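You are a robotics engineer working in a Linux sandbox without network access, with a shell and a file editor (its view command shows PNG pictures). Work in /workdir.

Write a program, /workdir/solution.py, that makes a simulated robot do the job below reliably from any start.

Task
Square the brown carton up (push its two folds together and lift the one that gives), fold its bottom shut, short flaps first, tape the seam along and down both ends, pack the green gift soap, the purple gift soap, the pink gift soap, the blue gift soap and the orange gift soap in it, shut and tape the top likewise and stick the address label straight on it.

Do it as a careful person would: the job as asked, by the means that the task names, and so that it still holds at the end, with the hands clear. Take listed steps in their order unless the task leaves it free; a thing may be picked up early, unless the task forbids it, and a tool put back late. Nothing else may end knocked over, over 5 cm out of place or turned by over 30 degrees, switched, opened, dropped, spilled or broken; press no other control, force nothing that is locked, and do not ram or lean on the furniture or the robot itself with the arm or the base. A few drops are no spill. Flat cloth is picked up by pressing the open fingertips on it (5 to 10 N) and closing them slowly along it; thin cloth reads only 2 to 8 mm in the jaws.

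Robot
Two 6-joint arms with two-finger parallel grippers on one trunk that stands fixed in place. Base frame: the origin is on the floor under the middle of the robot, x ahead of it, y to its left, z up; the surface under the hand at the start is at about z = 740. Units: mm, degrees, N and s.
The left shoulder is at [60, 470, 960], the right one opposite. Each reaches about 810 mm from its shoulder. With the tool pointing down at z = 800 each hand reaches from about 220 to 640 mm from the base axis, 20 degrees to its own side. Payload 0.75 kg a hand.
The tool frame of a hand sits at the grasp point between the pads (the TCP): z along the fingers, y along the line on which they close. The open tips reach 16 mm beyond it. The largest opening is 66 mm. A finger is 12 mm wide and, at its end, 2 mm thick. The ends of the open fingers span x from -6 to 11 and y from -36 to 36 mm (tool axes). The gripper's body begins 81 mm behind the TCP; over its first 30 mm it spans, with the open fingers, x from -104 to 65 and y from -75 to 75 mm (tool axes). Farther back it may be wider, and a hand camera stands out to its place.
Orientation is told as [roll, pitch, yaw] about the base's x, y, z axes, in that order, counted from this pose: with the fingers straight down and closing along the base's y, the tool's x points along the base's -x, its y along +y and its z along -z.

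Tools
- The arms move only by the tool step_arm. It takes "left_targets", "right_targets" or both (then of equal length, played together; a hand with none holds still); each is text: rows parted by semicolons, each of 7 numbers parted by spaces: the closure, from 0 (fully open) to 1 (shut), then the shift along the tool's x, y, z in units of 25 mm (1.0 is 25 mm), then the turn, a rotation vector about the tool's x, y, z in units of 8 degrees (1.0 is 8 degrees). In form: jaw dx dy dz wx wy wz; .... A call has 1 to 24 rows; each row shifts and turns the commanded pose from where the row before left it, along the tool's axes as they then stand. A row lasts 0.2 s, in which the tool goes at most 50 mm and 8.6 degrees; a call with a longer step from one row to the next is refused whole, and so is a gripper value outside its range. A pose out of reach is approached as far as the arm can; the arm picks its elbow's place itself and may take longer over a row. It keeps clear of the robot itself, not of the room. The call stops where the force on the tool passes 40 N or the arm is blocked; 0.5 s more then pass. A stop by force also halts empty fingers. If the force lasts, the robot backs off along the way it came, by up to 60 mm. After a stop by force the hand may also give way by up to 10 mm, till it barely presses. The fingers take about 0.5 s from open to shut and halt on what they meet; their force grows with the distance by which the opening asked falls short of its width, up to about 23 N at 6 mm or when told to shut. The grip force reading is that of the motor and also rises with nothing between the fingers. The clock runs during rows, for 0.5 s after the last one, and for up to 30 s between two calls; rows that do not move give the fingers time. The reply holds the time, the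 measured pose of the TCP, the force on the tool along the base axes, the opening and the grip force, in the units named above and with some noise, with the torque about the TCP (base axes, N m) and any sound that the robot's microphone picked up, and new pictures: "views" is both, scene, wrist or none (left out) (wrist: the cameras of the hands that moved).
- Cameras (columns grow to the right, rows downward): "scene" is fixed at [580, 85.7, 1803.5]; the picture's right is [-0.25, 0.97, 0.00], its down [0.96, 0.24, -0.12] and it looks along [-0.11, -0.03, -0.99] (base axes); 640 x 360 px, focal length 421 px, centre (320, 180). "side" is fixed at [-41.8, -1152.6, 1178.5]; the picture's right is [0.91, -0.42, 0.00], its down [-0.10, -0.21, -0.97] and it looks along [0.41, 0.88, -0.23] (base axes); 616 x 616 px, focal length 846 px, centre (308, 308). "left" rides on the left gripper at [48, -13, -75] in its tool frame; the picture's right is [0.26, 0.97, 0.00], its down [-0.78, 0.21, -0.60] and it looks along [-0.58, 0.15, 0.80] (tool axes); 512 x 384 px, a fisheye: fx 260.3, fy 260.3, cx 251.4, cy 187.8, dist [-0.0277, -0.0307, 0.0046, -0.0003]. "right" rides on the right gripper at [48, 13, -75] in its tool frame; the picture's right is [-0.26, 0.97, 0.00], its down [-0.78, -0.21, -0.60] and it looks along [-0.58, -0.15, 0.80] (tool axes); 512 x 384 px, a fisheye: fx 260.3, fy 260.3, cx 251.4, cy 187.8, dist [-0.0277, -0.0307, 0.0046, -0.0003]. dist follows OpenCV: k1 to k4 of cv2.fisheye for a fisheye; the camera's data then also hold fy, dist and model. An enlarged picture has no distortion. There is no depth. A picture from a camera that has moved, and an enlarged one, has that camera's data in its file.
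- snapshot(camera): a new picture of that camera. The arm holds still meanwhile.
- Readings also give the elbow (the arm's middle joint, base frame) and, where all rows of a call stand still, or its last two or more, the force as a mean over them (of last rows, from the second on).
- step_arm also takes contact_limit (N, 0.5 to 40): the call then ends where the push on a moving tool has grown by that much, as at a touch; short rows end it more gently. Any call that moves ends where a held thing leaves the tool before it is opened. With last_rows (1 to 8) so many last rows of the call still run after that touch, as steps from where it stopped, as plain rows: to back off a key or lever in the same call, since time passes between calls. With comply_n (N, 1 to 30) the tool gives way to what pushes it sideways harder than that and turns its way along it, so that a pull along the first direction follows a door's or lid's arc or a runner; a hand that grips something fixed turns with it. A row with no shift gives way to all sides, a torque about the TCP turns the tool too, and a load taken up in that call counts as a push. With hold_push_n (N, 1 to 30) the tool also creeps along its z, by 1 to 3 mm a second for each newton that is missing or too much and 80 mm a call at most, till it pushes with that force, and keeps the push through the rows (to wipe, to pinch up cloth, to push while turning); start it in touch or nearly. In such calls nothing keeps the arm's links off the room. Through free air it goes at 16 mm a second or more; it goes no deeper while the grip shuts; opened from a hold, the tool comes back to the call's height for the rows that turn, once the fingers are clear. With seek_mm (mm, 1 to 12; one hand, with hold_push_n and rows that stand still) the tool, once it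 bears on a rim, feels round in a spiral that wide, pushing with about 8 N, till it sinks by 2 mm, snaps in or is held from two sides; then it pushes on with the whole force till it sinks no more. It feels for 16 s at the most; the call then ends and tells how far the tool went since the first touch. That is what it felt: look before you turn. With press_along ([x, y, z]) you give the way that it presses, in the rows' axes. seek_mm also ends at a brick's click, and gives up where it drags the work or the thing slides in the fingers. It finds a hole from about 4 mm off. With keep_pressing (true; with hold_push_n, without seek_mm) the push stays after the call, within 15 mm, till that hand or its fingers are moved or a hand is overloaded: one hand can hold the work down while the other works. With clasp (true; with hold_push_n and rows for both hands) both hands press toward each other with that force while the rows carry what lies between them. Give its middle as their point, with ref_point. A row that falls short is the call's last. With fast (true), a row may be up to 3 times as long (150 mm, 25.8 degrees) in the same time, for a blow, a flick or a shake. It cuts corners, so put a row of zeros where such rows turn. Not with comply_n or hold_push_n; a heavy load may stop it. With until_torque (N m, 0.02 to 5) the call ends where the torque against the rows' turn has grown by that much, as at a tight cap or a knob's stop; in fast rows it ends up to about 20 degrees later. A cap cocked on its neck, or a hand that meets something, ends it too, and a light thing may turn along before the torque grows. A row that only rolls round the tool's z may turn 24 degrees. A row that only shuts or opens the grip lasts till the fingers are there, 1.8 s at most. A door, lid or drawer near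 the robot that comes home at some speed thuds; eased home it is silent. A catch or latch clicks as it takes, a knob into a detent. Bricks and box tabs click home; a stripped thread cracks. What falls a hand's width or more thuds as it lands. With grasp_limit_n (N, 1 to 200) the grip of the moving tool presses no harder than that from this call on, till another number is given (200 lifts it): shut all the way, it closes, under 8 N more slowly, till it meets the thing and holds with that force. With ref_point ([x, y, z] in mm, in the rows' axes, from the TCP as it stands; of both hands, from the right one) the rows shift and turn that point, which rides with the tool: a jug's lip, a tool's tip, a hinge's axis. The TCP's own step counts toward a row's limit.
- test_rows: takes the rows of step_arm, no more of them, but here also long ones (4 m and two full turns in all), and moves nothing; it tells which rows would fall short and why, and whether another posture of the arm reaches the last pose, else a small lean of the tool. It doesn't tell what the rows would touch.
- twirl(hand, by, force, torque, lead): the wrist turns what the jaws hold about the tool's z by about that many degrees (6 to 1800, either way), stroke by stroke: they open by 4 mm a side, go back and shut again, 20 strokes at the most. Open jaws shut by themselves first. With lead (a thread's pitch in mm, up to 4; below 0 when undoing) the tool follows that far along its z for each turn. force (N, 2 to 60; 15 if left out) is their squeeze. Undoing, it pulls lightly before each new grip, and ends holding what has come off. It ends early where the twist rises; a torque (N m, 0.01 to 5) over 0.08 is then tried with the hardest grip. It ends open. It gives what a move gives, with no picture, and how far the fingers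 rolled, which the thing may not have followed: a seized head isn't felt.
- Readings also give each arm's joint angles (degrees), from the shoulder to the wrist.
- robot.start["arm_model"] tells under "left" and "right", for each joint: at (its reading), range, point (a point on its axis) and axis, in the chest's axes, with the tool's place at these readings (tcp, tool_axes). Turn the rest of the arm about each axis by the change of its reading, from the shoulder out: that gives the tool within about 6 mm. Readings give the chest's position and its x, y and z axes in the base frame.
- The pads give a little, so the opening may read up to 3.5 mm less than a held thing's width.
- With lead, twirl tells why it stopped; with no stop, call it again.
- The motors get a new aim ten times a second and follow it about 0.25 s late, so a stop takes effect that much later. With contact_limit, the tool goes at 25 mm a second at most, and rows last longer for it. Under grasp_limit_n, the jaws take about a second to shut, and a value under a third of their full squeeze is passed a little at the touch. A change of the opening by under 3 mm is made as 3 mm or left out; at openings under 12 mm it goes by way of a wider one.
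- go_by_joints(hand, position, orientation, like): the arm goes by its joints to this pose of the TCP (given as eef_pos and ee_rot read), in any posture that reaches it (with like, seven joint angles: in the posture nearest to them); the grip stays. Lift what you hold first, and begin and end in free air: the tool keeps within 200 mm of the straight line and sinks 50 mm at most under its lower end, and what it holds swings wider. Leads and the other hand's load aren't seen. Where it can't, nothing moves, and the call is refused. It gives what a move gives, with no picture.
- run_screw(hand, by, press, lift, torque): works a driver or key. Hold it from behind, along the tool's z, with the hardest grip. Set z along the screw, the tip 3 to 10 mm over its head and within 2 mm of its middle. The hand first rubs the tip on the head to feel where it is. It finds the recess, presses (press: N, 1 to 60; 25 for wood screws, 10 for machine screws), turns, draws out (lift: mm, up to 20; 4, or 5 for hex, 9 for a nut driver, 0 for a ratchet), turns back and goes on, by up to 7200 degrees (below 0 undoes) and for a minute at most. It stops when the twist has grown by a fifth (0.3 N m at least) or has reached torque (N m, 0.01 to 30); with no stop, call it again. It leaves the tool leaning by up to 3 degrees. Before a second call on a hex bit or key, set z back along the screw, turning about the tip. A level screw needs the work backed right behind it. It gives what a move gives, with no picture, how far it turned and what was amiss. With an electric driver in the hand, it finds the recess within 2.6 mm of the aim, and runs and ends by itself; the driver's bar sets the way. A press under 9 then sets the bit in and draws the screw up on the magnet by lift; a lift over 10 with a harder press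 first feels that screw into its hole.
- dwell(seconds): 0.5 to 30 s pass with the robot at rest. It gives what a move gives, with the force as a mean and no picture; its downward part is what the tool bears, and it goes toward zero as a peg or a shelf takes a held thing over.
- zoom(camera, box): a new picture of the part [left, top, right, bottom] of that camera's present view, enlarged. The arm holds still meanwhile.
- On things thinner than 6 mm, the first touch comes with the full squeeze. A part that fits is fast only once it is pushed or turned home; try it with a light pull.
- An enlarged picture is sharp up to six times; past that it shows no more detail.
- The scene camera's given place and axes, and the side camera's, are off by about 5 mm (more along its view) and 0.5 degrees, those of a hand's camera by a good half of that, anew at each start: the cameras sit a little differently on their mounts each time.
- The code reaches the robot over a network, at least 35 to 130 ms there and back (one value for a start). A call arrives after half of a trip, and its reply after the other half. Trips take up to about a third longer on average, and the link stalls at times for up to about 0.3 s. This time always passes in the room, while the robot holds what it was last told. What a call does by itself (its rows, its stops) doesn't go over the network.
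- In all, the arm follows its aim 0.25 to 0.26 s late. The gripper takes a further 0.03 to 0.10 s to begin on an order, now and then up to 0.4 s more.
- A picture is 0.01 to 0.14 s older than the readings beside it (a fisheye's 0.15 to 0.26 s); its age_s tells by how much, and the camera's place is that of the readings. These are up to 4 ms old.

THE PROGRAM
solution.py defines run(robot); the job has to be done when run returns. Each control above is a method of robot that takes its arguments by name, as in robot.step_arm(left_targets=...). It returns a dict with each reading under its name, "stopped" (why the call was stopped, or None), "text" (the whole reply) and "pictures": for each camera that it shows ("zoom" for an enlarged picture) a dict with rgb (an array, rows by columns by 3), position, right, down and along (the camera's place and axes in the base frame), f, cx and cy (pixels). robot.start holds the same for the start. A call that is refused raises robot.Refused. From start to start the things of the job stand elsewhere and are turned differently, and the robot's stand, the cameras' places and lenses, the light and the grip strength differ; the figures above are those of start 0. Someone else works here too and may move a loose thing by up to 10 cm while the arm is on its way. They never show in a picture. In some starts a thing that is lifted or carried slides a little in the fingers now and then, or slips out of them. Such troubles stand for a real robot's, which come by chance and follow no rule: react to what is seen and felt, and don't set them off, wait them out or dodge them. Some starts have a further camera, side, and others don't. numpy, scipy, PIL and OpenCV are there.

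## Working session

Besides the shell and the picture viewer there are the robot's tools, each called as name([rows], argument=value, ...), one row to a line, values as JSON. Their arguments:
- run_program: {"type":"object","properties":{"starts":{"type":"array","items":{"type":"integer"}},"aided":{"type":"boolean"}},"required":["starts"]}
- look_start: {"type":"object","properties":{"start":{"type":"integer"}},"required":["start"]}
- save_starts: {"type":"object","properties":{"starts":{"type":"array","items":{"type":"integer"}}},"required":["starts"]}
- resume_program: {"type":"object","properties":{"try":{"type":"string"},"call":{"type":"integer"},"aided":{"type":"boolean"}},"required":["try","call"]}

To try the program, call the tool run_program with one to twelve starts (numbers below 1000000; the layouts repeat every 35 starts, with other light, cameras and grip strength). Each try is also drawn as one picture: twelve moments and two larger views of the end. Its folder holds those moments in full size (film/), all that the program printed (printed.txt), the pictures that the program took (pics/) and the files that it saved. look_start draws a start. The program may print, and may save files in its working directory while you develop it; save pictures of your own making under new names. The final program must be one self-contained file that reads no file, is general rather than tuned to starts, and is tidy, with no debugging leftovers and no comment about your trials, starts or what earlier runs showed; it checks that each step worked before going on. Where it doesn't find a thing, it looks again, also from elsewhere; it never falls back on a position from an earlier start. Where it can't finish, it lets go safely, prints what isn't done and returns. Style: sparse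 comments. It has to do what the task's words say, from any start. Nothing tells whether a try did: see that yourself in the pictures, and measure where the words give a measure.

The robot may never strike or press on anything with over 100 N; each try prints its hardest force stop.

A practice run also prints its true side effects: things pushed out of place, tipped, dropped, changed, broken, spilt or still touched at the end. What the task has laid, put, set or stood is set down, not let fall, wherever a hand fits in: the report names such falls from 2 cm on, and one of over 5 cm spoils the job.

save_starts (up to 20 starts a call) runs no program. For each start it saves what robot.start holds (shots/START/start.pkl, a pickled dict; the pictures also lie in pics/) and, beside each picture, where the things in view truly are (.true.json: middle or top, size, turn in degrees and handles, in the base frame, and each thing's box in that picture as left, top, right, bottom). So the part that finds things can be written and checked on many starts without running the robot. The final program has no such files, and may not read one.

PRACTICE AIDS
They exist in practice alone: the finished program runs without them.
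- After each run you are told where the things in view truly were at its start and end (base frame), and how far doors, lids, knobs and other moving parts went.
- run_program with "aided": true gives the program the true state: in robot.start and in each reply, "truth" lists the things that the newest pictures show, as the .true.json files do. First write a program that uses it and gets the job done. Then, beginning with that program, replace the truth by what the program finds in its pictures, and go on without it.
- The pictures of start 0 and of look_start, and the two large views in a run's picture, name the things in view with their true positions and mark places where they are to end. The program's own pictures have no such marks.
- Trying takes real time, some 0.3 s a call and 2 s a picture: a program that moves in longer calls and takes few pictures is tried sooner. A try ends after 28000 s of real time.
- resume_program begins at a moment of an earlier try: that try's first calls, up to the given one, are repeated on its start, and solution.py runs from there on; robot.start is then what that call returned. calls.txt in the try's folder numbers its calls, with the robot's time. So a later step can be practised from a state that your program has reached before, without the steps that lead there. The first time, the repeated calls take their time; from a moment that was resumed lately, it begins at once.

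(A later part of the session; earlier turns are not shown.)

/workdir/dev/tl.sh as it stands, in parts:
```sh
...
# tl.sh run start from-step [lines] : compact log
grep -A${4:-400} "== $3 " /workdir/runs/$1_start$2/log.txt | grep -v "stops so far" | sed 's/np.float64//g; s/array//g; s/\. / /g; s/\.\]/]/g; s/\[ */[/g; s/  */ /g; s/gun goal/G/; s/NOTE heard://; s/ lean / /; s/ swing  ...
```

run_program(starts=[39,43,46,52,53,58,63,99,55,57,59,65], aided=true)

```text
start 39: the program ran to its end; ended at 1521 s after 913 calls; force stops 0; side effects: none; picture: runs/130_start39/film.png
truly, at the start (base frame, mm): brown carton middle [445.0, 102.0, 742.0], turned -100.0 degrees; green gift soap middle [506.0, 351.0, 764.0], turned 96.0 degrees; brown carton inside top [406.0, 109.0, 818.0], turned -100.0 degrees; purple gift soap middle [501.0, 461.0, 764.0], turned 89.0 degrees; pink gift soap middle [421.0, 347.0, 764.0], turned 91.0 degrees; blue gift soap middle [416.0, 457.0, 764.0], turned 98.0 degrees; orange gift soap middle [333.0, 398.0, 764.0], turned 95.0 degrees; address label middle [380.0, -380.0, 824.0], turned -91.0 degrees; brown carton back bottom flap middle [337.0, -31.0, 751.0], turned to 0.0 degrees (shut 90.0, open 0.0); brown carton back wall middle [420.0, -46.0, 751.0], turned to 178.0 degrees (shut 90.0, open 0.0); brown carton right bottom flap middle [335.0, -67.0, 744.0], turned to -0.0 degrees (shut 90.0, open 0.0); brown carton right wall middle [414.0, -80.0, 744.0], turned to 2.0 degrees (shut 90.0, open 0.0); brown carton front bottom flap middle [363.0, 116.0, 742.0], turned to 0.0 degrees (shut 90.0, open 0.0); soap board middle [418.0, 402.0, 744.0], turned 93.0 degrees; brown carton left bottom flap middle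 [373.0, 150.0, 748.0], turned to 0.0 degrees (shut 90.0, open 0.0); brown carton back top flap middle [502.0, -60.0, 751.0], turned to 0.0 degrees (shut 90.0, open 0.0)
truly, at the end (base frame, mm): brown carton middle [345.0, -106.0, 787.0], turned 142.0 degrees; green gift soap middle [433.0, -100.0, 762.0], turned 51.0 degrees; brown carton inside top [392.0, -45.0, 748.0], turned 142.0 degrees; purple gift soap middle [327.0, -18.0, 762.0], turned 57.0 degrees; pink gift soap middle [379.0, -60.0, 758.0], turned 52.0 degrees; blue gift soap middle [422.0, -92.0, 792.0], turned 48.0 degrees; orange gift soap middle [338.0, -26.0, 792.0], turned 52.0 degrees; address label middle [362.0, -66.0, 835.0], turned -131.0 degrees
truly, parts that move: brown carton back bottom flap turns from 90 (shut) to 0 (open) degrees: 0 at the start, -1.7 to 90.4 on the way, 90 at the end; brown carton back wall turns from 90 (shut) to 0 (open) degrees: 178 at the start, 45 to 178 on the way, 91.8 at the end; brown carton right bottom flap turns from 90 (shut) to 0 (open) degrees: -0 at the start, -0 to 146.7 on the way, 89.7 at the end; brown carton right wall turns from 90 (shut) to 0 (open) degrees: 2 at the start, 2 to 135 on the way, 88.2 at the end; brown carton front bottom flap turns from 90 (shut) to 0 (open) degrees: 0 at the start, -5.1 to 90.4 on the way, 90 at the end; brown carton left bottom flap turns from 90 (shut) to 0 (open) degrees: 0 at the start, 0 to 154.2 on the way, 89.7 at the end; brown carton back top flap turns from 90 (shut) to 0 (open) degrees: 0 at the start, -56.4 to 90.3 on the way, 90.2 at the end; brown carton right top flap turns from 90 (shut) to 0 (open) degrees: -0 at the start, -0 to 106 on the way, 89.9 at the end

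start 43: the program ran to its end; ended at 1719 s after 1021 calls; force stops 0; side effects: none; picture: runs/130_start43/film.png
truly, at the start (base frame, mm): brown carton middle [486.0, 84.0, 742.0], turned -88.0 degrees; green gift soap middle [355.0, 440.0, 764.0], turned -98.0 degrees; brown carton inside top [446.0, 82.0, 818.0], turned -88.0 degrees; purple gift soap middle [334.0, 332.0, 764.0], turned -105.0 degrees; pink gift soap middle [438.0, 424.0, 764.0], turned -103.0 degrees; blue gift soap middle [418.0, 316.0, 764.0], turned -96.0 degrees; orange gift soap middle [511.0, 354.0, 764.0], turned -99.0 degrees; address label middle [390.0, -383.0, 824.0], turned -90.0 degrees; label feeder middle [416.0, -383.0, 786.0], turned -90.0 degrees; soap board middle [428.0, 370.0, 744.0], turned -101.0 degrees; tape board middle [471.0, -317.0, 744.0], turned -90.0 degrees; red tape gun middle [479.0, -257.0, 778.0], turned 0.0 degrees; brown carton left bottom flap middle [404.0, 116.0, 748.0], turned to 0.0 degrees (shut 90.0, open 0.0); brown carton left wall middle [484.0, 119.0, 748.0], turned to 2.0 degrees (shut 90.0, open 0.0); brown carton front bottom flap middle [402.0, 81.0, 742.0], turned to 0.0 degrees (shut 90.0, open 0.0)
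truly, at the end (base frame, mm): brown carton middle [355.0, -101.0, 787.0], turned 144.0 degrees; green gift soap middle [429.0, -97.0, 762.0], turned -123.0 degrees; brown carton inside top [400.0, -39.0, 748.0], turned 144.0 degrees; purple gift soap middle [328.0, -22.0, 762.0], turned -122.0 degrees; pink gift soap middle [379.0, -60.0, 758.0], turned -124.0 degrees; blue gift soap middle [423.0, -93.0, 792.0], turned -120.0 degrees; orange gift soap middle [334.0, -29.0, 792.0], turned -124.0 degrees; address label middle [391.0, -383.0, 824.0], turned -90.0 degrees; red tape gun middle [469.0, -242.0, 778.0], turned 0.0 degrees; brown carton left top flap middle [458.0, -82.0, 829.0], turned to 90.0 degrees (shut 90.0, open 0.0); brown carton front top flap middle [377.0, -70.0, 833.0], turned to 90.1 degrees (shut 90.0, open 0.0); label feeder middle [417.0, -383.0, 786.0], turned -90.0 degrees; brown carton left wall middle [489.0, -104.0, 787.0], turned to 89.0 degrees (shut 90.0, open 0.0); tape board middle [471.0, -317.0, 744.0], turned -90.0 degrees; brown carton back top flap middle [420.0, -6.0, 833.0], turned to 90.3 degrees (shut 90.0, open 0.0); brown carton right top flap middle [339.0, 6.0, 829.0], turned to 90.0 degrees (shut 90.0, open 0.0)
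truly, parts that move: brown carton left bottom flap turns from 90 (shut) to 0 (open) degrees: 0 at the start, 0 to 151.5 on the way, 89.7 at the end; brown carton left wall turns from 90 (shut) to 0 (open) degrees: 2 at the start, 2 to 135 on the way, 89 at the end; brown carton front bottom flap turns from 90 (shut) to 0 (open) degrees: 0 at the start, -3.4 to 90.3 on the way, 90 at the end; brown carton left top flap turns from 90 (shut) to 0 (open) degrees: 0 at the start, 0 to 105.7 on the way, 90 at the end; brown carton front top flap turns from 90 (shut) to 0 (open) degrees: 0 at the start, -54.6 to 90.3 on the way, 90.1 at the end; brown carton back wall turns from 90 (shut) to 0 (open) degrees: 178 at the start, 45 to 178 on the way, 91 at the end; brown carton back bottom flap turns from 90 (shut) to 0 (open) degrees: 0 at the start, -1.6 to 90.4 on the way, 90 at the end; brown carton right bottom flap turns from 90 (shut) to 0 (open) degrees: -0 at the start, -0 to 148.6 on the way, 89.7 at the end

start 46: the program ran to its end; ended at 1791 s after 1020 calls; force stops 0; side effects: none; picture: runs/130_start46/film.png
truly, at the start (base frame, mm): brown carton middle [453.0, 92.0, 742.0], turned -80.0 degrees; green gift soap middle [437.0, 457.0, 764.0], turned -93.0 degrees; brown carton inside top [414.0, 85.0, 818.0], turned -80.0 degrees; purple gift soap middle [425.0, 348.0, 764.0], turned -100.0 degrees; pink gift soap middle [521.0, 449.0, 764.0], turned -98.0 degrees; blue gift soap middle [510.0, 339.0, 764.0], turned -91.0 degrees; orange gift soap middle [600.0, 385.0, 764.0], turned -94.0 degrees; address label middle [446.0, -379.0, 824.0], turned -92.0 degrees; brown carton back bottom flap middle [396.0, -70.0,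 751.0], turned to 0.0 degrees (shut 90.0, open 0.0); brown carton front bottom flap middle [370.0, 78.0, 742.0], turned to 0.0 degrees (shut 90.0, open 0.0); brown carton left bottom flap middle [368.0, 113.0, 748.0], turned to 0.0 degrees (shut 90.0, open 0.0); brown carton right bottom flap middle [406.0, -104.0, 744.0], turned to -0.0 degrees (shut 90.0, open 0.0); brown carton back wall middle [479.0, -55.0, 751.0], turned to 178.0 degrees (shut 90.0, open 0.0); brown carton left wall middle [446.0, 127.0, 748.0], turned to 2.0 degrees (shut 90.0, open 0.0); brown carton right wall middle [485.0, -90.0, 744.0], turned to 2.0 degrees (shut 90.0, open 0.0); brown carton back top flap middle [561.0, -41.0, 751.0], turned to 0.0 degrees (shut 90.0, open 0.0)
truly, at the end (base frame, mm): brown carton middle [370.0, -106.0, 787.0], turned 141.0 degrees; green gift soap middle [451.0, -100.0, 762.0], turned -128.0 degrees; brown carton inside top [418.0, -47.0, 748.0], turned 141.0 degrees; purple gift soap middle [349.0, -19.0, 762.0], turned -127.0 degrees; pink gift soap middle [400.0, -60.0, 758.0], turned -130.0 degrees; blue gift soap middle [444.0, -94.0, 792.0], turned -126.0 degrees; orange gift soap middle [361.0, -26.0, 792.0], turned -130.0 degrees; address label middle [393.0, -69.0, 835.0], turned -128.0 degrees
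truly, parts that move: brown carton back bottom flap turns from 90 (shut) to 0 (open) degrees: 0 at the start, -1.6 to 90.3 on the way, 90 at the end; brown carton front bottom flap turns from 90 (shut) to 0 (open) degrees: 0 at the start, -5 to 90.4 on the way, 90 at the end; brown carton left bottom flap turns from 90 (shut) to 0 (open) degrees: 0 at the start, 0 to 155.9 on the way, 89.7 at the end; brown carton right bottom flap turns from 90 (shut) to 0 (open) degrees: -0 at the start, -0 to 145 on the way, 89.7 at the end; brown carton back wall turns from 90 (shut) to 0 (open) degrees: 178 at the start, 45 to 178 on the way, 92.5 at the end; brown carton left wall turns from 90 (shut) to 0 (open) degrees: 2 at the start, 2 to 135 on the way, 87.5 at the end; brown carton right wall turns from 90 (shut) to 0 (open) degrees: 2 at the start, 2 to 135 on the way, 87.5 at the end; brown carton back top flap turns from 90 (shut) to 0 (open) degrees: 0 at the start, -59.5 to 90.3 on the way, 90.2 at the end

start 52: the program ran to its end; ended at 908 s after 504 calls; force stops 0; side effects: none; picture: runs/130_start52/film.png
truly, at the start (base frame, mm): brown carton middle [477.0, 109.0, 742.0], turned -88.0 degrees; green gift soap middle [352.0, 432.0, 764.0], turned -75.0 degrees; brown carton inside top [437.0, 107.0, 818.0], turned -88.0 degrees; purple gift soap middle [375.0, 325.0, 764.0], turned -82.0 degrees; pink gift soap middle [435.0, 450.0, 764.0], turned -80.0 degrees; blue gift soap middle [458.0, 342.0, 764.0], turned -73.0 degrees; orange gift soap middle [530.0, 414.0, 764.0], turned -76.0 degrees; address label middle [367.0, -367.0, 824.0], turned -88.0 degrees; brown carton back bottom flap middle [398.0, -44.0, 751.0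], turned to 0.0 degrees (shut 90.0, open 0.0); brown carton front bottom flap middle [393.0, 106.0, 742.0], turned to 0.0 degrees (shut 90.0, open 0.0); brown carton right bottom flap middle [403.0, -79.0, 744.0], turned to -0.0 degrees (shut 90.0, open 0.0); brown carton left bottom flap middle [396.0, 141.0, 748.0], turned to 0.0 degrees (shut 90.0, open 0.0); brown carton back wall middle [482.0, -41.0, 751.0], turned to 178.0 degrees (shut 90.0, open 0.0); brown carton left wall middle [476.0, 144.0, 748.0], turned to 2.0 degrees (shut 90.0, open 0.0); brown carton back top flap middle [565.0, -38.0, 751.0], turned to 0.0 degrees (shut 90.0, open 0.0); brown carton front top flap middle [561.0, 112.0, 742.0], turned to 0.0 degrees (shut 90.0, open 0.0)
truly, at the end (base frame, mm): brown carton middle [298.0, -61.0, 861.0], turned -48.0 degrees; green gift soap middle [352.0, 432.0, 764.0], turned -75.0 degrees; brown carton inside top [355.0, -10.0, 901.0], turned -48.0 degrees; purple gift soap middle [375.0, 325.0, 764.0], turned -82.0 degrees; pink gift soap middle [435.0, 450.0, 764.0], turned -80.0 degrees; blue gift soap middle [458.0, 342.0, 764.0], turned -73.0 degrees; orange gift soap middle [530.0, 414.0, 764.0], turned -76.0 degrees; address label middle [367.0, -367.0, 824.0], turned -88.0 degrees; brown carton right bottom flap middle [407.0, -65.0, 903.0], turned to 90.0 degrees (shut 90.0, open 0.0); brown carton right wall middle [432.0, -94.0, 861.0], turned to 88.2 degrees (shut 90.0, open 0.0); brown carton front bottom flap middle [326.0, -36.0, 907.0], turned to 90.3 degrees (shut 90.0, open 0.0); red tape gun middle [444.0, -225.0, 778.0], turned 0.0 degrees; label feeder middle [393.0, -366.0, 786.0], turned -88.0 degrees; brown carton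 back bottom flap middle [387.0, 13.0, 907.0], turned to 90.3 degrees (shut 90.0, open 0.0); brown carton right top flap middle [432.0, -94.0, 782.0], turned to -0.0 degrees (shut 90.0, open 0.0); tape board middle [446.0, -299.0, 744.0], turned -88.0 degrees
truly, parts that move: brown carton back bottom flap turns from 90 (shut) to 0 (open) degrees: 0 at the start, -1.8 to 90.4 on the way, 90.3 at the end; brown carton front bottom flap turns from 90 (shut) to 0 (open) degrees: 0 at the start, -4.4 to 90.3 on the way, 90.3 at the end; brown carton right bottom flap turns from 90 (shut) to 0 (open) degrees: -0 at the start, -0.1 to 145.9 on the way, 90 at the end; brown carton left bottom flap turns from 90 (shut) to 0 (open) degrees: 0 at the start, 0 to 154.3 on the way, 92.1 at the end; brown carton back wall turns from 90 (shut) to 0 (open) degrees: 178 at the start, 45 to 178 on the way, 91.8 at the end; brown carton left wall turns from 90 (shut) to 0 (open) degrees: 2 at the start, 2 to 135 on the way, 88.2 at the end; brown carton back top flap turns from 90 (shut) to 0 (open) degrees: 0 at the start, 0 to 1.5 on the way, 1.1 at the end; brown carton front top flap turns from 90 (shut) to 0 (open) degrees: 0 at the start, 0 to 6.5 on the way, 0.6 at the end

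start 53: the program ran to its end; ended at 1732 s after 1149 calls; force stops 0; side effects: none; picture: runs/130_start53/film.png
truly, at the start (base frame, mm): brown carton middle [345.0, 71.0, 742.0], turned -87.0 degrees; green gift soap middle [391.0, 398.0, 764.0], turned -86.0 degrees; brown carton inside top [306.0, 69.0, 818.0], turned -87.0 degrees; purple gift soap middle [393.0, 288.0, 764.0], turned -93.0 degrees; pink gift soap middle [476.0, 399.0, 764.0], turned -91.0 degrees; blue gift soap middle [478.0, 289.0, 764.0], turned -84.0 degrees; orange gift soap middle [562.0, 345.0, 764.0], turned -87.0 degrees; address label middle [331.0, -425.0, 824.0], turned -93.0 degrees; brown carton front bottom flap middle [262.0, 67.0, 742.0], turned to 0.0 degrees (shut 90.0, open 0.0); brown carton left bottom flap middle [264.0, 102.0, 748.0], turned to 0.0 degrees (shut 90.0, open 0.0); brown carton left wall middle [344.0, 106.0, 748.0], turned to 2.0 degrees (shut 90.0, open 0.0); brown carton back bottom flap middle [270.0, -83.0, 751.0], turned to 0.0 degrees (shut 90.0, open 0.0); brown carton back wall middle [353.0, -78.0, 751.0], turned to 178.0 degrees (shut 90.0, open 0.0); brown carton right bottom flap middle [275.0, -118.0, 744.0], turned to -0.0 degrees (shut 90.0, open 0.0); brown carton front top flap middle [429.0, 76.0, 742.0], turned to 0.0 degrees (shut 90.0, open 0.0); brown carton left top flap middle [423.0, 111.0, 748.0], turned to 0.0 degrees (shut 90.0, open 0.0)
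truly, at the end (base frame, mm): brown carton middle [336.0, -148.0, 787.0], turned 142.0 degrees; green gift soap middle [396.0, -141.0, 762.0], turned -127.0 degrees; brown carton inside top [383.0, -87.0, 748.0], turned 142.0 degrees; purple gift soap middle [307.0, -69.0, 762.0], turned -126.0 degrees; pink gift soap middle [357.0, -106.0, 758.0], turned -129.0 degrees; blue gift soap middle [407.0, -144.0, 792.0], turned -121.0 degrees; orange gift soap middle [319.0, -74.0, 792.0], turned -125.0 degrees; address label middle [361.0, -111.0, 835.0], turned -126.0 degrees
truly, parts that move: brown carton front bottom flap turns from 90 (shut) to 0 (open) degrees: 0 at the start, -5.2 to 90.4 on the way, 90 at the end; brown carton left bottom flap turns from 90 (shut) to 0 (open) degrees: 0 at the start, 0 to 155.9 on the way, 89.7 at the end; brown carton left wall turns from 90 (shut) to 0 (open) degrees: 2 at the start, 2 to 135 on the way, 88.1 at the end; brown carton back bottom flap turns from 90 (shut) to 0 (open) degrees: 0 at the start, -1.8 to 90.4 on the way, 90 at the end; brown carton back wall turns from 90 (shut) to 0 (open) degrees: 178 at the start, 45 to 178 on the way, 91.9 at the end; brown carton right bottom flap turns from 90 (shut) to 0 (open) degrees: -0 at the start, -0 to 151.8 on the way, 89.7 at the end; brown carton front top flap turns from 90 (shut) to 0 (open) degrees: 0 at the start, -52.3 to 90.3 on the way, 89.7 at the end; brown carton left top flap turns from 90 (shut) to 0 (open) degrees: 0 at the start, 0 to 105.7 on the way, 89.9 at the end

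start 58: the program ran to its end; ended at 1499 s after 885 calls; force stops 0; side effects: none; picture: runs/130_start58/film.png
truly, at the start (base frame, mm): brown carton middle [462.0, 94.0, 742.0], turned -92.0 degrees; green gift soap middle [342.0, 414.0, 764.0], turned -78.0 degrees; brown carton inside top [422.0, 95.0, 818.0], turned -92.0 degrees; purple gift soap middle [358.0, 305.0, 764.0], turned -85.0 degrees; pink gift soap middle [426.0, 427.0, 764.0], turned -83.0 degrees; blue gift soap middle [442.0, 318.0, 764.0], turned -76.0 degrees; orange gift soap middle [518.0, 385.0, 764.0], turned -79.0 degrees; address label middle [364.0, -383.0, 824.0], turned -91.0 degrees; brown carton back bottom flap middle [372.0, -53.0, 751.0], turned to 0.0 degrees (shut 90.0, open 0.0); brown carton front bottom flap middle [378.0, 97.0, 742.0], turned to 0.0 degrees (shut 90.0, open 0.0); brown carton back wall middle [456.0, -56.0, 751.0], turned to 178.0 degrees (shut 90.0, open 0.0); brown carton left bottom flap middle [383.0, 132.0, 748.0], turned to 0.0 degrees (shut 90.0, open 0.0); brown carton left wall middle [463.0, 129.0, 748.0], turned to 2.0 degrees (shut 90.0, open 0.0); brown carton back top flap middle [540.0, -59.0, 751.0], turned to 0.0 degrees (shut 90.0, open 0.0); brown carton front top flap middle [545.0, 91.0, 742.0], turned to 0.0 degrees (shut 90.0, open 0.0); brown carton left top flap middle [543.0, 126.0, 748.0], turned to 0.0 degrees (shut 90.0, open 0.0)
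truly, at the end (base frame, mm): brown carton middle [351.0, -108.0, 787.0], turned 142.0 degrees; green gift soap middle [432.0, -103.0, 762.0], turned -124.0 degrees; brown carton inside top [398.0, -47.0, 748.0], turned 142.0 degrees; purple gift soap middle [333.0, -22.0, 762.0], turned -127.0 degrees; pink gift soap middle [384.0, -59.0, 758.0], turned -128.0 degrees; blue gift soap middle [425.0, -94.0, 792.0], turned -130.0 degrees; orange gift soap middle [340.0, -27.0, 792.0], turned -126.0 degrees; address label middle [377.0, -73.0, 836.0], turned -127.0 degrees
truly, parts that move: brown carton back bottom flap turns from 90 (shut) to 0 (open) degrees: 0 at the start, -1.7 to 90.3 on the way, 90 at the end; brown carton front bottom flap turns from 90 (shut) to 0 (open) degrees: 0 at the start, -4.4 to 90.3 on the way, 90 at the end; brown carton back wall turns from 90 (shut) to 0 (open) degrees: 178 at the start, 45 to 178 on the way, 92.5 at the end; brown carton left bottom flap turns from 90 (shut) to 0 (open) degrees: 0 at the start, 0 to 154.8 on the way, 89.7 at the end; brown carton left wall turns from 90 (shut) to 0 (open) degrees: 2 at the start, 2 to 135 on the way, 87.5 at the end; brown carton back top flap turns from 90 (shut) to 0 (open) degrees: 0 at the start, -57 to 90.3 on the way, 90.1 at the end; brown carton front top flap turns from 90 (shut) to 0 (open) degrees: 0 at the start, -53.7 to 90.3 on the way, 89.2 at the end; brown carton left top flap turns from 90 (shut) to 0 (open) degrees: 0 at the start, 0 to 105.2 on the way, 89.8 at the end

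start 63: the program ran to its end; ended at 1331 s after 786 calls; force stops 0; side effects: none; picture: runs/130_start63/film.png
truly, at the start (base frame, mm): brown carton middle [466.0, -42.0, 742.0], turned -102.0 degrees; green gift soap middle [588.0, 173.0, 764.0], turned 80.0 degrees; brown carton inside top [427.0, -34.0, 818.0], turned -102.0 degrees; purple gift soap middle [613.0, 280.0, 764.0], turned 73.0 degrees; pink gift soap middle [505.0, 193.0, 764.0], turned 75.0 degrees; blue gift soap middle [531.0, 300.0, 764.0], turned 82.0 degrees; orange gift soap middle [435.0, 266.0, 764.0], turned 79.0 degrees; address label middle [438.0, -535.0, 824.0], turned -87.0 degrees; brown carton front bottom flap middle [384.0, -24.0, 742.0], turned to 0.0 degrees (shut 90.0, open 0.0); brown carton left bottom flap middle [396.0, 9.0, 748.0], turned to 0.0 degrees (shut 90.0, open 0.0); brown carton back bottom flap middle [352.0, -171.0, 751.0], turned to 0.0 degrees (shut 90.0, open 0.0); brown carton left wall middle [474.0, -8.0, 748.0], turned to 2.0 degrees (shut 90.0, open 0.0); brown carton back wall middle [434.0, -189.0, 751.0], turned to 178.0 degrees (shut 90.0, open 0.0); brown carton right bottom flap middle [348.0, -206.0, 744.0], turned to -0.0 degrees (shut 90.0, open 0.0); brown carton left top flap middle [552.0, -25.0, 748.0], turned to 0.0 degrees (shut 90.0, open 0.0); brown carton front top flap middle [548.0, -60.0, 742.0], turned to 0.0 degrees (shut 90.0, open 0.0)
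truly, at the end (base frame, mm): brown carton middle [369.0, -164.0, 787.0], turned 137.0 degrees; green gift soap middle [452.0, -159.0, 762.0], turned 45.0 degrees; brown carton inside top [421.0, -107.0, 748.0], turned 137.0 degrees; purple gift soap middle [356.0, -77.0, 762.0], turned 44.0 degrees; pink gift soap middle [406.0, -118.0, 758.0], turned 50.0 degrees; blue gift soap middle [443.0, -154.0, 792.0], turned 46.0 degrees; orange gift soap middle [364.0, -83.0, 792.0], turned 48.0 degrees; address label middle [438.0, -535.0, 824.0], turned -87.0 degrees; brown carton right top flap middle [366.0, -54.0, 830.0], turned to 88.8 degrees (shut 90.0, open 0.0); brown carton back top flap middle [448.0, -69.0, 856.0], turned to 53.0 degrees (shut 90.0, open 0.0); brown carton right wall middle [337.0, -29.0, 787.0], turned to 87.5 degrees (shut 90.0, open 0.0); brown carton front top flap middle [390.0, -141.0, 856.0], turned to 52.3 degrees (shut 90.0, open 0.0); brown carton right bottom flap middle [366.0, -54.0, 745.0], turned to 89.7 degrees (shut 90.0, open 0.0); brown carton back wall middle [469.0, -47.0, 787.0], turned to 92.5 degrees (shut 90.0, open 0.0); brown carton left top flap middle [472.0, -156.0, 830.0], turned to 88.7 degrees (shut 90.0, open 0.0); brown carton back bottom flap middle [443.0, -75.0, 742.0], turned to 90.0 degrees (shut 90.0, open 0.0)
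truly, parts that move: brown carton front bottom flap turns from 90 (shut) to 0 (open) degrees: 0 at the start, -4.3 to 90.3 on the way, 90 at the end; brown carton left bottom flap turns from 90 (shut) to 0 (open) degrees: 0 at the start, 0 to 144.9 on the way, 89.7 at the end; brown carton back bottom flap turns from 90 (shut) to 0 (open) degrees: 0 at the start, -1.8 to 90.4 on the way, 90 at the end; brown carton left wall turns from 90 (shut) to 0 (open) degrees: 2 at the start, 2 to 135 on the way, 87.5 at the end; brown carton back wall turns from 90 (shut) to 0 (open) degrees: 178 at the start, 45 to 178 on the way, 92.5 at the end; brown carton right bottom flap turns from 90 (shut) to 0 (open) degrees: -0 at the start, -0 to 153 on the way, 89.7 at the end; brown carton left top flap turns from 90 (shut) to 0 (open) degrees: 0 at the start, 0 to 105.6 on the way, 88.7 at the end; brown carton front top flap turns from 90 (shut) to 0 (open) degrees: 0 at the start, -54.8 to 90.3 on the way, 52.3 at the end

start 99: the program ran to its end; ended at 536 s after 348 calls; force stops 2, the hardest at 40 N; side effects: none; picture: runs/130_start99/film.png
truly, at the start (base frame, mm): brown carton middle [423.0, -14.0, 742.0], turned -90.0 degrees; green gift soap middle [287.0, 333.0, 764.0], turned -88.0 degrees; brown carton inside top [384.0, -14.0, 818.0], turned -90.0 degrees; purple gift soap middle [285.0, 223.0, 764.0], turned -95.0 degrees; pink gift soap middle [372.0, 331.0, 764.0], turned -93.0 degrees; blue gift soap middle [370.0, 221.0, 764.0], turned -86.0 degrees; orange gift soap middle [456.0, 275.0, 764.0], turned -89.0 degrees; address label middle [318.0, -480.0, 824.0], turned -91.0 degrees; brown carton front bottom flap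 middle [339.0, -14.0, 742.0], turned to 0.0 degrees (shut 90.0, open 0.0); brown carton left bottom flap middle [343.0, 21.0, 748.0], turned to 0.0 degrees (shut 90.0, open 0.0); brown carton left wall middle [423.0, 21.0, 748.0], turned to 2.0 degrees (shut 90.0, open 0.0); brown carton back bottom flap middle [340.0, -164.0, 751.0], turned to 0.0 degrees (shut 90.0, open 0.0); brown carton back wall middle [424.0, -164.0, 751.0], turned to 178.0 degrees (shut 90.0, open 0.0); brown carton right bottom flap middle [344.0, -199.0, 744.0], turned to -0.0 degrees (shut 90.0, open 0.0); brown carton left top flap middle [503.0, 21.0, 748.0], turned to 0.0 degrees (shut 90.0, open 0.0); brown carton front top flap middle [507.0, -14.0, 742.0], turned to 0.0 degrees (shut 90.0, open 0.0)
truly, at the end (base frame, mm): brown carton middle [445.0, 31.0, 742.0], turned -80.0 degrees; green gift soap middle [287.0, 333.0, 764.0], turned -88.0 degrees; brown carton inside top [406.0, 24.0, 819.0], turned -80.0 degrees; purple gift soap middle [285.0, 223.0, 764.0], turned -95.0 degrees; pink gift soap middle [372.0, 331.0, 764.0], turned -93.0 degrees; blue gift soap middle [370.0, 221.0, 764.0], turned -86.0 degrees; orange gift soap middle [456.0, 275.0, 764.0], turned -89.0 degrees; address label middle [319.0, -480.0, 824.0], turned -92.0 degrees; brown carton left bottom flap middle [360.0, 54.0, 761.0], turned to 0.4 degrees (shut 90.0, open 0.0); brown carton front bottom flap middle [362.0, 17.0, 742.0], turned to -0.0 degrees (shut 90.0, open 0.0); brown carton back bottom flap middle [388.0, -128.0, 776.0], turned to 1.0 degrees (shut 90.0, open 0.0); brown carton right bottom flap middle [398.0, -164.0, 757.0], turned to -0.1 degrees (shut 90.0, open 0.0); brown carton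 left wall middle [438.0, 68.0, 761.0], turned to 11.8 degrees (shut 90.0, open 0.0); red tape gun middle [417.0, -359.0, 778.0], turned -4.0 degrees; brown carton back wall middle [470.0, -113.0, 776.0], turned to 168.2 degrees (shut 90.0, open 0.0); tape board middle [400.0, -416.0, 744.0], turned -92.0 degrees
truly, parts that move: brown carton front bottom flap turns from 90 (shut) to 0 (open) degrees: 0 at the start, -0.5 to 0.1 on the way, -0 at the end; brown carton left bottom flap turns from 90 (shut) to 0 (open) degrees: 0 at the start, -0.7 to 0.4 on the way, 0.4 at the end; brown carton left wall turns from 90 (shut) to 0 (open) degrees: 2 at the start, 2 to 48.3 on the way, 11.8 at the end; brown carton back bottom flap turns from 90 (shut) to 0 (open) degrees: 0 at the start, -0.2 to 1.5 on the way, 1 at the end; brown carton back wall turns from 90 (shut) to 0 (open) degrees: 178 at the start, 131.7 to 178 on the way, 168.2 at the end; brown carton right bottom flap turns from 90 (shut) to 0 (open) degrees: -0 at the start, -0.2 to 1.9 on the way, -0.1 at the end; brown carton left top flap turns from 90 (shut) to 0 (open) degrees: 0 at the start, 0 to 0 on the way, -0 at the end; brown carton front top flap turns from 90 (shut) to 0 (open) degrees: 0 at the start, 0 to 0.7 on the way, 0.7 at the end

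start 55: the program ran to its end; ended at 1681 s after 988 calls; force stops 0; side effects: none; picture: runs/130_start55/film.png
truly, at the start (base frame, mm): brown carton middle [478.0, 73.0, 742.0], turned -85.0 degrees; green gift soap middle [615.0, 306.0, 764.0], turned 100.0 degrees; brown carton inside top [438.0, 70.0, 818.0], turned -85.0 degrees; purple gift soap middle [602.0, 415.0, 764.0], turned 93.0 degrees; pink gift soap middle [531.0, 296.0, 764.0], turned 95.0 degrees; blue gift soap middle [518.0, 405.0, 764.0], turned 102.0 degrees; orange gift soap middle [440.0, 340.0, 764.0], turned 99.0 degrees; address label middle [371.0, -438.0, 824.0], turned -89.0 degrees; brown carton back bottom flap middle [408.0, -83.0, 751.0], turned to 0.0 degrees (shut 90.0, open 0.0); brown carton front bottom flap middle [394.0, 66.0, 742.0], turned to 0.0 degrees (shut 90.0, open 0.0); brown carton left bottom flap middle [395.0, 101.0, 748.0], turned to 0.0 degrees (shut 90.0, open 0.0); brown carton back wall middle [491.0, -76.0, 751.0], turned to 178.0 degrees (shut 90.0, open 0.0); brown carton left wall middle [474.0, 108.0, 748.0], turned to 2.0 degrees (shut 90.0, open 0.0); brown carton back top flap middle [575.0, -68.0, 751.0], turned to 0.0 degrees (shut 90.0, open 0.0); brown carton front top flap middle [561.0, 81.0, 742.0], turned to 0.0 degrees (shut 90.0, open 0.0); brown carton left top flap middle [554.0, 116.0, 748.0], turned to 0.0 degrees (shut 90.0, open 0.0)
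truly, at the end (base frame, mm): brown carton middle [344.0, -141.0, 787.0], turned 140.0 degrees; green gift soap middle [422.0, -141.0, 762.0], turned 48.0 degrees; brown carton inside top [393.0, -82.0, 748.0], turned 140.0 degrees; purple gift soap middle [327.0, -61.0, 762.0], turned 49.0 degrees; pink gift soap middle [378.0, -99.0, 758.0], turned 50.0 degrees; blue gift soap middle [418.0, -134.0, 792.0], turned 48.0 degrees; orange gift soap middle [337.0, -66.0, 792.0], turned 51.0 degrees; address label middle [365.0, -102.0, 835.0], turned -133.0 degrees
truly, parts that move: brown carton back bottom flap turns from 90 (shut) to 0 (open) degrees: 0 at the start, -1.6 to 90.4 on the way, 90 at the end; brown carton front bottom flap turns from 90 (shut) to 0 (open) degrees: 0 at the start, -3.2 to 90.3 on the way, 90 at the end; brown carton left bottom flap turns from 90 (shut) to 0 (open) degrees: 0 at the start, 0 to 143.4 on the way, 89.7 at the end; brown carton back wall turns from 90 (shut) to 0 (open) degrees: 178 at the start, 45 to 178 on the way, 90.2 at the end; brown carton left wall turns from 90 (shut) to 0 (open) degrees: 2 at the start, 2 to 135 on the way, 89.8 at the end; brown carton back top flap turns from 90 (shut) to 0 (open) degrees: 0 at the start, -59.2 to 90.3 on the way, 90.2 at the end; brown carton front top flap turns from 90 (shut) to 0 (open) degrees: 0 at the start, -54.5 to 90.3 on the way, 90.2 at the end; brown carton left top flap turns from 90 (shut) to 0 (open) degrees: 0 at the start, 0 to 105.2 on the way, 89.9 at the end

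start 57: the program ran to its end; ended at 1512 s after 902 calls; force stops 0; side effects: none; picture: runs/130_start57/film.png
truly, at the start (base frame, mm): brown carton middle [441.0, 105.0, 742.0], turned -68.0 degrees; green gift soap middle [533.0, 450.0, 764.0], turned -75.0 degrees; brown carton inside top [404.0, 90.0, 818.0], turned -68.0 degrees; purple gift soap middle [556.0, 342.0, 764.0], turned -82.0 degrees; pink gift soap middle [616.0, 468.0, 764.0], turned -80.0 degrees; blue gift soap middle [639.0, 360.0, 764.0], turned -73.0 degrees; orange gift soap middle [711.0, 432.0, 764.0], turned -76.0 degrees; address label middle [419.0, -387.0, 824.0], turned -90.0 degrees; brown carton back bottom flap middle [420.0, -66.0, 751.0], turned to 0.0 degrees (shut 90.0, open 0.0); brown carton front bottom flap middle [363.0, 73.0, 742.0], turned to 0.0 degrees (shut 90.0, open 0.0); brown carton left bottom flap middle [353.0, 107.0, 748.0], turned to 0.0 degrees (shut 90.0, open 0.0); brown carton right bottom flap middle [437.0, -97.0, 744.0], turned to -0.0 degrees (shut 90.0, open 0.0); brown carton back wall middle [498.0, -34.0, 751.0], turned to 178.0 degrees (shut 90.0, open 0.0); brown carton left wall middle [427.0, 137.0, 748.0], turned to 2.0 degrees (shut 90.0, open 0.0); brown carton right wall middle [511.0, -66.0, 744.0], turned to 2.0 degrees (shut 90.0, open 0.0); brown carton back top flap middle [575.0, -2.0, 751.0], turned to 0.0 degrees (shut 90.0, open 0.0)
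truly, at the end (base frame, mm): brown carton middle [383.0, -107.0, 787.0], turned 142.0 degrees; green gift soap middle [472.0, -100.0, 762.0], turned -127.0 degrees; brown carton inside top [430.0, -47.0, 748.0], turned 142.0 degrees; purple gift soap middle [366.0, -17.0, 762.0], turned -128.0 degrees; pink gift soap middle [418.0, -59.0, 758.0], turned -128.0 degrees; blue gift soap middle [463.0, -90.0, 792.0], turned -135.0 degrees; orange gift soap middle [373.0, -19.0, 792.0], turned -118.0 degrees; address label middle [411.0, -72.0, 835.0], turned -128.0 degrees
truly, parts that move: brown carton back bottom flap turns from 90 (shut) to 0 (open) degrees: 0 at the start, -1.7 to 90.3 on the way, 90 at the end; brown carton front bottom flap turns from 90 (shut) to 0 (open) degrees: 0 at the start, -3.8 to 90.3 on the way, 90 at the end; brown carton left bottom flap turns from 90 (shut) to 0 (open) degrees: 0 at the start, 0 to 155.3 on the way, 89.7 at the end; brown carton right bottom flap turns from 90 (shut) to 0 (open) degrees: -0 at the start, -0 to 142.5 on the way, 89.7 at the end; brown carton back wall turns from 90 (shut) to 0 (open) degrees: 178 at the start, 45 to 178 on the way, 91.9 at the end; brown carton left wall turns from 90 (shut) to 0 (open) degrees: 2 at the start, 2 to 135 on the way, 88.1 at the end; brown carton right wall turns from 90 (shut) to 0 (open) degrees: 2 at the start, 2 to 135 on the way, 88.1 at the end; brown carton back top flap turns from 90 (shut) to 0 (open) degrees: 0 at the start, -59.3 to 90.3 on the way, 90.2 at the end

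start 59: the program ran to its end; ended at 188 s after 93 calls; force stops 0; side effects: none; picture: runs/130_start59/film.png
truly, at the start (base frame, mm): brown carton middle [362.0, 90.0, 742.0], turned -76.0 degrees; green gift soap middle [381.0, 406.0, 764.0], turned -88.0 degrees; brown carton inside top [324.0, 80.0, 818.0], turned -76.0 degrees; purple gift soap middle [379.0, 296.0, 764.0], turned -95.0 degrees; pink gift soap middle [466.0, 404.0, 764.0], turned -93.0 degrees; blue gift soap middle [464.0, 294.0, 764.0], turned -86.0 degrees; orange gift soap middle [550.0, 348.0, 764.0], turned -89.0 degrees; address label middle [318.0, -402.0, 824.0], turned -93.0 degrees; brown carton front bottom flap middle [281.0, 69.0, 742.0], turned to 0.0 degrees (shut 90.0, open 0.0); brown carton left bottom flap middle [276.0, 105.0, 748.0], turned to 0.0 degrees (shut 90.0, open 0.0); brown carton back bottom flap middle [317.0, -76.0, 751.0], turned to 0.0 degrees (shut 90.0, open 0.0); brown carton left wall middle [354.0, 124.0, 748.0], turned to 2.0 degrees (shut 90.0, open 0.0); brown carton back wall middle [398.0, -56.0, 751.0], turned to 178.0 degrees (shut 90.0, open 0.0); brown carton front top flap middle [444.0, 110.0, 742.0], turned to 0.0 degrees (shut 90.0, open 0.0); brown carton left top flap middle [431.0, 143.0, 748.0], turned to 0.0 degrees (shut 90.0, open 0.0); brown carton back top flap middle [479.0, -36.0, 751.0], turned to 0.0 degrees (shut 90.0, open 0.0)
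truly, at the end (base frame, mm): brown carton middle [362.0, 90.0, 742.0], turned -76.0 degrees; green gift soap middle [381.0, 406.0, 764.0], turned -88.0 degrees; brown carton inside top [324.0, 80.0, 818.0], turned -76.0 degrees; purple gift soap middle [379.0, 296.0, 764.0], turned -95.0 degrees; pink gift soap middle [466.0, 404.0, 764.0], turned -93.0 degrees; blue gift soap middle [464.0, 294.0, 764.0], turned -86.0 degrees; orange gift soap middle [550.0, 348.0, 764.0], turned -89.0 degrees; address label middle [318.0, -402.0, 824.0], turned -93.0 degrees
truly, parts that move: brown carton front bottom flap turns from 90 (shut) to 0 (open) degrees: 0 at the start, 0 to 0 on the way, 0 at the end; brown carton left bottom flap turns from 90 (shut) to 0 (open) degrees: 0 at the start, 0 to 0 on the way, 0 at the end; brown carton back bottom flap turns from 90 (shut) to 0 (open) degrees: 0 at the start, 0 to 0 on the way, 0 at the end; brown carton left wall turns from 90 (shut) to 0 (open) degrees: 2 at the start, 2 to 2 on the way, 2 at the end; brown carton back wall turns from 90 (shut) to 0 (open) degrees: 178 at the start, 178 to 178 on the way, 178 at the end; brown carton front top flap turns from 90 (shut) to 0 (open) degrees: 0 at the start, 0 to 0 on the way, 0 at the end; brown carton left top flap turns from 90 (shut) to 0 (open) degrees: 0 at the start, 0 to 0 on the way, 0 at the end; brown carton back top flap turns from 90 (shut) to 0 (open) degrees: 0 at the start, 0 to 0 on the way, 0 at the end

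start 65: the program ran to its end; ended at 1547 s after 926 calls; force stops 0; side effects: none; picture: runs/130_start65/film.png
truly, at the start (base frame, mm): brown carton middle [351.0, 55.0, 742.0], turned -100.0 degrees; green gift soap middle [346.0, 420.0, 764.0], turned -103.0 degrees; brown carton inside top [312.0, 62.0, 818.0], turned -100.0 degrees; purple gift soap middle [315.0, 315.0, 764.0], turned -110.0 degrees; pink gift soap middle [427.0, 397.0, 764.0], turned -108.0 degrees; blue gift soap middle [397.0, 291.0, 764.0], turned -101.0 degrees; orange gift soap middle [494.0, 321.0, 764.0], turned -104.0 degrees; address label middle [330.0, -418.0, 824.0], turned -88.0 degrees; brown carton front bottom flap middle [268.0, 70.0, 742.0], turned to 0.0 degrees (shut 90.0, open 0.0); brown carton left bottom flap middle [278.0, 104.0, 748.0], turned to 0.0 degrees (shut 90.0, open 0.0); brown carton left wall middle [357.0, 90.0, 748.0], turned to 2.0 degrees (shut 90.0, open 0.0); brown carton back bottom flap middle [242.0, -78.0, 751.0], turned to 0.0 degrees (shut 90.0, open 0.0); brown carton back wall middle [325.0, -92.0, 751.0], turned to 178.0 degrees (shut 90.0, open 0.0); brown carton front top flap middle [433.0, 41.0, 742.0], turned to 0.0 degrees (shut 90.0, open 0.0); brown carton left top flap middle [436.0, 76.0, 748.0], turned to 0.0 degrees (shut 90.0, open 0.0); brown carton back top flap middle [408.0, -107.0, 751.0], turned to 0.0 degrees (shut 90.0, open 0.0)
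truly, at the end (base frame, mm): brown carton middle [333.0, -136.0, 787.0], turned 145.0 degrees; green gift soap middle [413.0, -131.0, 762.0], turned -126.0 degrees; brown carton inside top [378.0, -74.0, 748.0], turned 145.0 degrees; purple gift soap middle [302.0, -56.0, 762.0], turned -123.0 degrees; pink gift soap middle [360.0, -92.0, 758.0], turned -125.0 degrees; blue gift soap middle [404.0, -126.0, 792.0], turned -121.0 degrees; orange gift soap middle [316.0, -62.0, 792.0], turned -124.0 degrees; address label middle [359.0, -99.0, 835.0], turned -125.0 degrees
truly, parts that move: brown carton front bottom flap turns from 90 (shut) to 0 (open) degrees: 0 at the start, -6.1 to 90.4 on the way, 90 at the end; brown carton left bottom flap turns from 90 (shut) to 0 (open) degrees: 0 at the start, 0 to 153.7 on the way, 89.7 at the end; brown carton left wall turns from 90 (shut) to 0 (open) degrees: 2 at the start, 2 to 135 on the way, 87.8 at the end; brown carton back bottom flap turns from 90 (shut) to 0 (open) degrees: 0 at the start, -1.7 to 90.4 on the way, 90 at the end; brown carton back wall turns from 90 (shut) to 0 (open) degrees: 178 at the start, 45 to 178 on the way, 92.2 at the end; brown carton front top flap turns from 90 (shut) to 0 (open) degrees: 0 at the start, -55.2 to 90.3 on the way, 89.9 at the end; brown carton left top flap turns from 90 (shut) to 0 (open) degrees: 0 at the start, 0 to 105.7 on the way, 89.9 at the end; brown carton back top flap turns from 90 (shut) to 0 (open) degrees: 0 at the start, -59.9 to 90.3 on the way, 90.2 at the end
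```

```bash
cd /workdir; for d in runs/130_start*; do echo "--- ${d##*_}"; grep -E "TROUBLE|FAILED|DONE|STOP|taped|ends|Error|stray|as far" $d/log.txt | grep -v "== " | sed 's/np.float64//g; s/array//g; s/hand out of reach, approached as far as the arm can//' | cut -c1-175 | awk '{k=$2 $3 $4 $5 $6; if(c[k]++<3)print}' | awk '/ends|taped/{printf "%s ",$0; next}{print}'; done
```

```text
--- start39
#353 ends {1, -1} #369 taped 1.00 #503 TROUBLE something is in the left hand's way ['<lambda>:1180', 'pack:1696', 'put_soap:1707', 'take_soap:1738'] l[425. 347. 795.] gap63.5 r[ 307. -653. 1174.] gap36.5
#806 ends {1, -1} #822 taped 1.00 #878 -- stray
#913 DONE t1521 real1999
--- start43
#313 ends {1, -1} #329 taped 1.00 #760 TROUBLE the roller has missed the carton ['tape:1480', 'run_tape:2063', 'run_tape:1545', 'stroke:2096'] l[ 330.  605. 1190.] gap0.0 r[ 417. -262.  925.] gap36.3
#872 TROUBLE the roller has missed the carton ['tape:1480', 'run_tape:2063', 'run_tape:1545', 'stroke:2096'] l[ 332.  604. 1192.] gap0.0 r[ 415. -265.  926.] gap36.0
#943 TROUBLE the roller is caught ['tape:1480', 'run_tape:2063', 'run_tape:1532', 'stroke:2096'] l[ 215.  757. 1237.] gap65.7 r[ 418. -262.  925.] gap36.0
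#1014 TROUBLE the roller is caught ['tape:1480', 'run_tape:2063', 'run_tape:1532', 'stroke:2096'] l[ 214.  753. 1234.] gap65.7 r[ 417. -264.  924.] gap36.0
#1019 FAILED Trouble('the roller is caught') ['attempt:1191', 'told:2038', 'tape:1480', 'run_tape:2063', 'run_tape:1532']
--- start46
#315 ends {1, -1} #331 taped 1.00 #461 TROUBLE the pink soap is not under the hand ['<lambda>:1180', 'pack:1696', 'put_soap:1707', 'take_soap:1735'] l[526. 437. 840.] gap65.6 r[ 299. -655. 1171.] gap36.4
#733 TROUBLE the roller is caught ['tape:1480', 'run_tape:2063', 'run_tape:1532', 'stroke:2096'] l[ 239.  747. 1245.] gap66.0 r[ 473. -264.  924.] gap36.0
#807 TROUBLE the roller is caught ['tape:1480', 'run_tape:2063', 'run_tape:1532', 'stroke:2096'] l[ 238.  745. 1246.] gap66.0 r[ 473. -264.  924.] gap36.0
#917 ends {1, -1} #933 taped 1.00 #986 -- stray
#1020 DONE t1791 real2440
--- start52
#278 TROUBLE the roller is caught ['tape:1480', 'run_tape:2063', 'run_tape:1532', 'stroke:2096'] l[ 212.  753. 1203.] gap66.0 r[ 393. -245.  923.] gap36.0
#352 TROUBLE the roller is caught ['tape:1480', 'run_tape:2063', 'run_tape:1532', 'stroke:2096'] l[ 208.  754. 1204.] gap66.0 r[ 393. -245.  925.] gap36.0
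#424 TROUBLE the roller has missed the carton ['tape:1480', 'run_tape:2063', 'run_tape:1532', 'stroke:2096'] l[ 211.  753. 1204.] gap66.0 r[ 395. -244.  924.] gap36.0
#497 TROUBLE the roller is caught ['tape:1480', 'run_tape:2063', 'run_tape:1532', 'stroke:2096'] l[ 214.  753. 1209.] gap66.0 r[ 394. -245.  925.] gap36.0
#502 FAILED Trouble('the roller is caught') ['attempt:1191', 'told:2038', 'tape:1480', 'run_tape:2063', 'run_tape:1532']
--- start53
#386 ends {1, -1} #401 taped 1.00 #928 ends {-1} #1075 ends {1, -1} #1092 taped 1.00 #1149 DONE t1730 real2525
--- start55
#329 ends {1, -1} #345 taped 1.00 #690 STOP stopped in row 3 (right hand): the held thing left the tool; the commanded pose 
#690 TROUBLE stopped in row 3 (right hand): the held thing left the tool; the commanded pose is now the measured one ['tape:1478', 'g:2013', 'take_gun:1519', 'move:1985'] l[32
#771 TROUBLE the roller is caught ['tape:1480', 'run_tape:2063', 'run_tape:1532', 'stroke:2096'] l[ 207.  763. 1234.] gap66.0 r[ 396. -310.  924.] gap36.0
#881 ends {1, -1} #898 taped 1.00 #954 -- stray
#988 DONE t1681 real2236
--- start57
#233 -- stray
#376 ends {1, -1} #392 taped 1.00 #582 TROUBLE something is in the left hand's way ['<lambda>:1180', 'pack:1696', 'put_soap:1707', 'take_soap:1738'] l[700. 437. 804.] gap65.4 r[ 304. -651. 1175.] gap36.3
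#833 ends {1, -1} #849 taped 1.00 #902 DONE t1510 real1965
--- start58
#205 -- stray
#353 ends {1, -1} #369 taped 1.00 #814 ends {1, -1} #830 taped 1.00 #885 DONE t1496 real1954
--- start59
#52 TROUBLE the carton was not found ['survey:1236', 'look:1964', 'look:1223', 'find:650'] l[ 225.  667. 1112.] gap66.0 r[ 344. -552. 1342.] gap66.0
#65 TROUBLE the carton was not found ['survey:1236', 'look:1964', 'look:1223', 'find:650'] l[ 227.  669. 1112.] gap66.0 r[ 346. -552. 1342.] gap66.0
#78 TROUBLE the carton was not found ['survey:1236', 'look:1964', 'look:1223', 'find:650'] l[ 225.  667. 1111.] gap66.0 r[ 345. -555. 1344.] gap66.0
#93 FAILED Trouble('the carton was not found') ['attempt:1191', 'told:2038', 'survey:1236', 'look:1964', 'look:1223']
--- start63
#325 ends {1, -1} #342 taped 1.00 #438 TROUBLE something is in the left hand's way ['<lambda>:1180', 'pack:1696', 'put_soap:1707', 'take_soap:1738'] l[592. 168. 804.] gap66.0 r[ 301. -659. 1179.] gap36.4
#710 TROUBLE the right hand cannot reach [ 468. -414.  911.] and on ['tape:1478', 'g:2013', 'take_gun:1507', 'approach:395'] l[351. -45. 842.] gap65.3 r[ 333. -604. 1286.] gap
#733 TROUBLE the right hand cannot reach [ 468. -414.  911.] and on ['tape:1478', 'g:2013', 'take_gun:1507', 'approach:395'] l[351. -44. 842.] gap65.8 r[ 333. -604. 1286.] gap
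#756 TROUBLE the right hand cannot reach [ 468. -414.  911.] and on ['tape:1478', 'g:2013', 'take_gun:1507', 'approach:395'] l[351. -45. 842.] gap65.3 r[ 333. -604. 1287.] gap
#784 FAILED Trouble('the right hand cannot reach [ 468. -414.  911.] and on') ['attempt:1191', 'told:2038', 'tape:1478', 'g:2013', 'take_gun:1507']
--- start65
#334 ends {1, -1} #350 taped 1.00 #692 STOP stopped in row 3 (right hand): the held thing left the tool; the commanded pose 
#692 TROUBLE stopped in row 3 (right hand): the held thing left the tool; the commanded pose is now the measured one ['tape:1478', 'g:2013', 'take_gun:1519', 'move:1985'] l[30
#735 STOP stopped in row 3 (right hand): the held thing left the tool; the commanded pose 
#735 TROUBLE stopped in row 3 (right hand): the held thing left the tool; the commanded pose is now the measured one ['tape:1478', 'g:2013', 'take_gun:1519', 'move:1985'] l[30
#853 ends {1, -1} #870 taped 1.00 #926 DONE t1545 real2081
--- start99
#96 NOTE left : row 5 (row 5: the arm would meet the robot's body; short by 4.0 mm and 1.0 degrees)
#112 STOP stopped in row 1 (right hand): the force on the tool passed its limit at 40 N (t
#112 TROUBLE stopped in row 1 (right hand): the force on the tool passed its limit at 40 N (the readings are from after the stop); the commanded pose is now the me ['square:12
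#115 NOTE left : row 2 (row 2: the arm would meet the robot's body; short by 17.0 mm and 1.0 degrees)
#158 NOTE left : row 4 (row 4: the arm would meet the robot's body; short by 5.0 mm and 1.0 degrees)
#159 NOTE left : row 1 (row 1: the arm would meet the robot's body; short by 5.0 mm and 1.0 degrees)
#176 STOP stopped in row 1 (right hand): the force on the tool passed its limit at 40 N (t
#176 TROUBLE stopped in row 1 (right hand): the force on the tool passed its limit at 40 N (the readings are from after the stop); the commanded pose is now the me ['square:12
#179 NOTE left : row 3 (row 3: the arm would meet the robot's body; short by 14.0 mm and 0.0 degrees)
#275 TROUBLE the carton is not square ['square:1287'] l[  97.  739. 1169.] gap15.2 r[ 296. -615. 1148.] gap65.9
#339 TROUBLE the carton is caught or has slipped from under the finger ['square:1284', 'lift_fold_:2072', 'lift_fold:1376'] l[333.  -5. 744.] gap0.0 r[ 390. -236.  773.] gap65
#343 NOTE left : row 2 (row 2: the arm would meet the robot's body; short by 22.0 mm and 1.0 degrees)
#346 FAILED Trouble('the carton is caught or has slipped from under the finger') ['attempt:1191', 'told:2038', 'square:1284', 'lift_fold_:2072', 'lift_fold:1376']
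```

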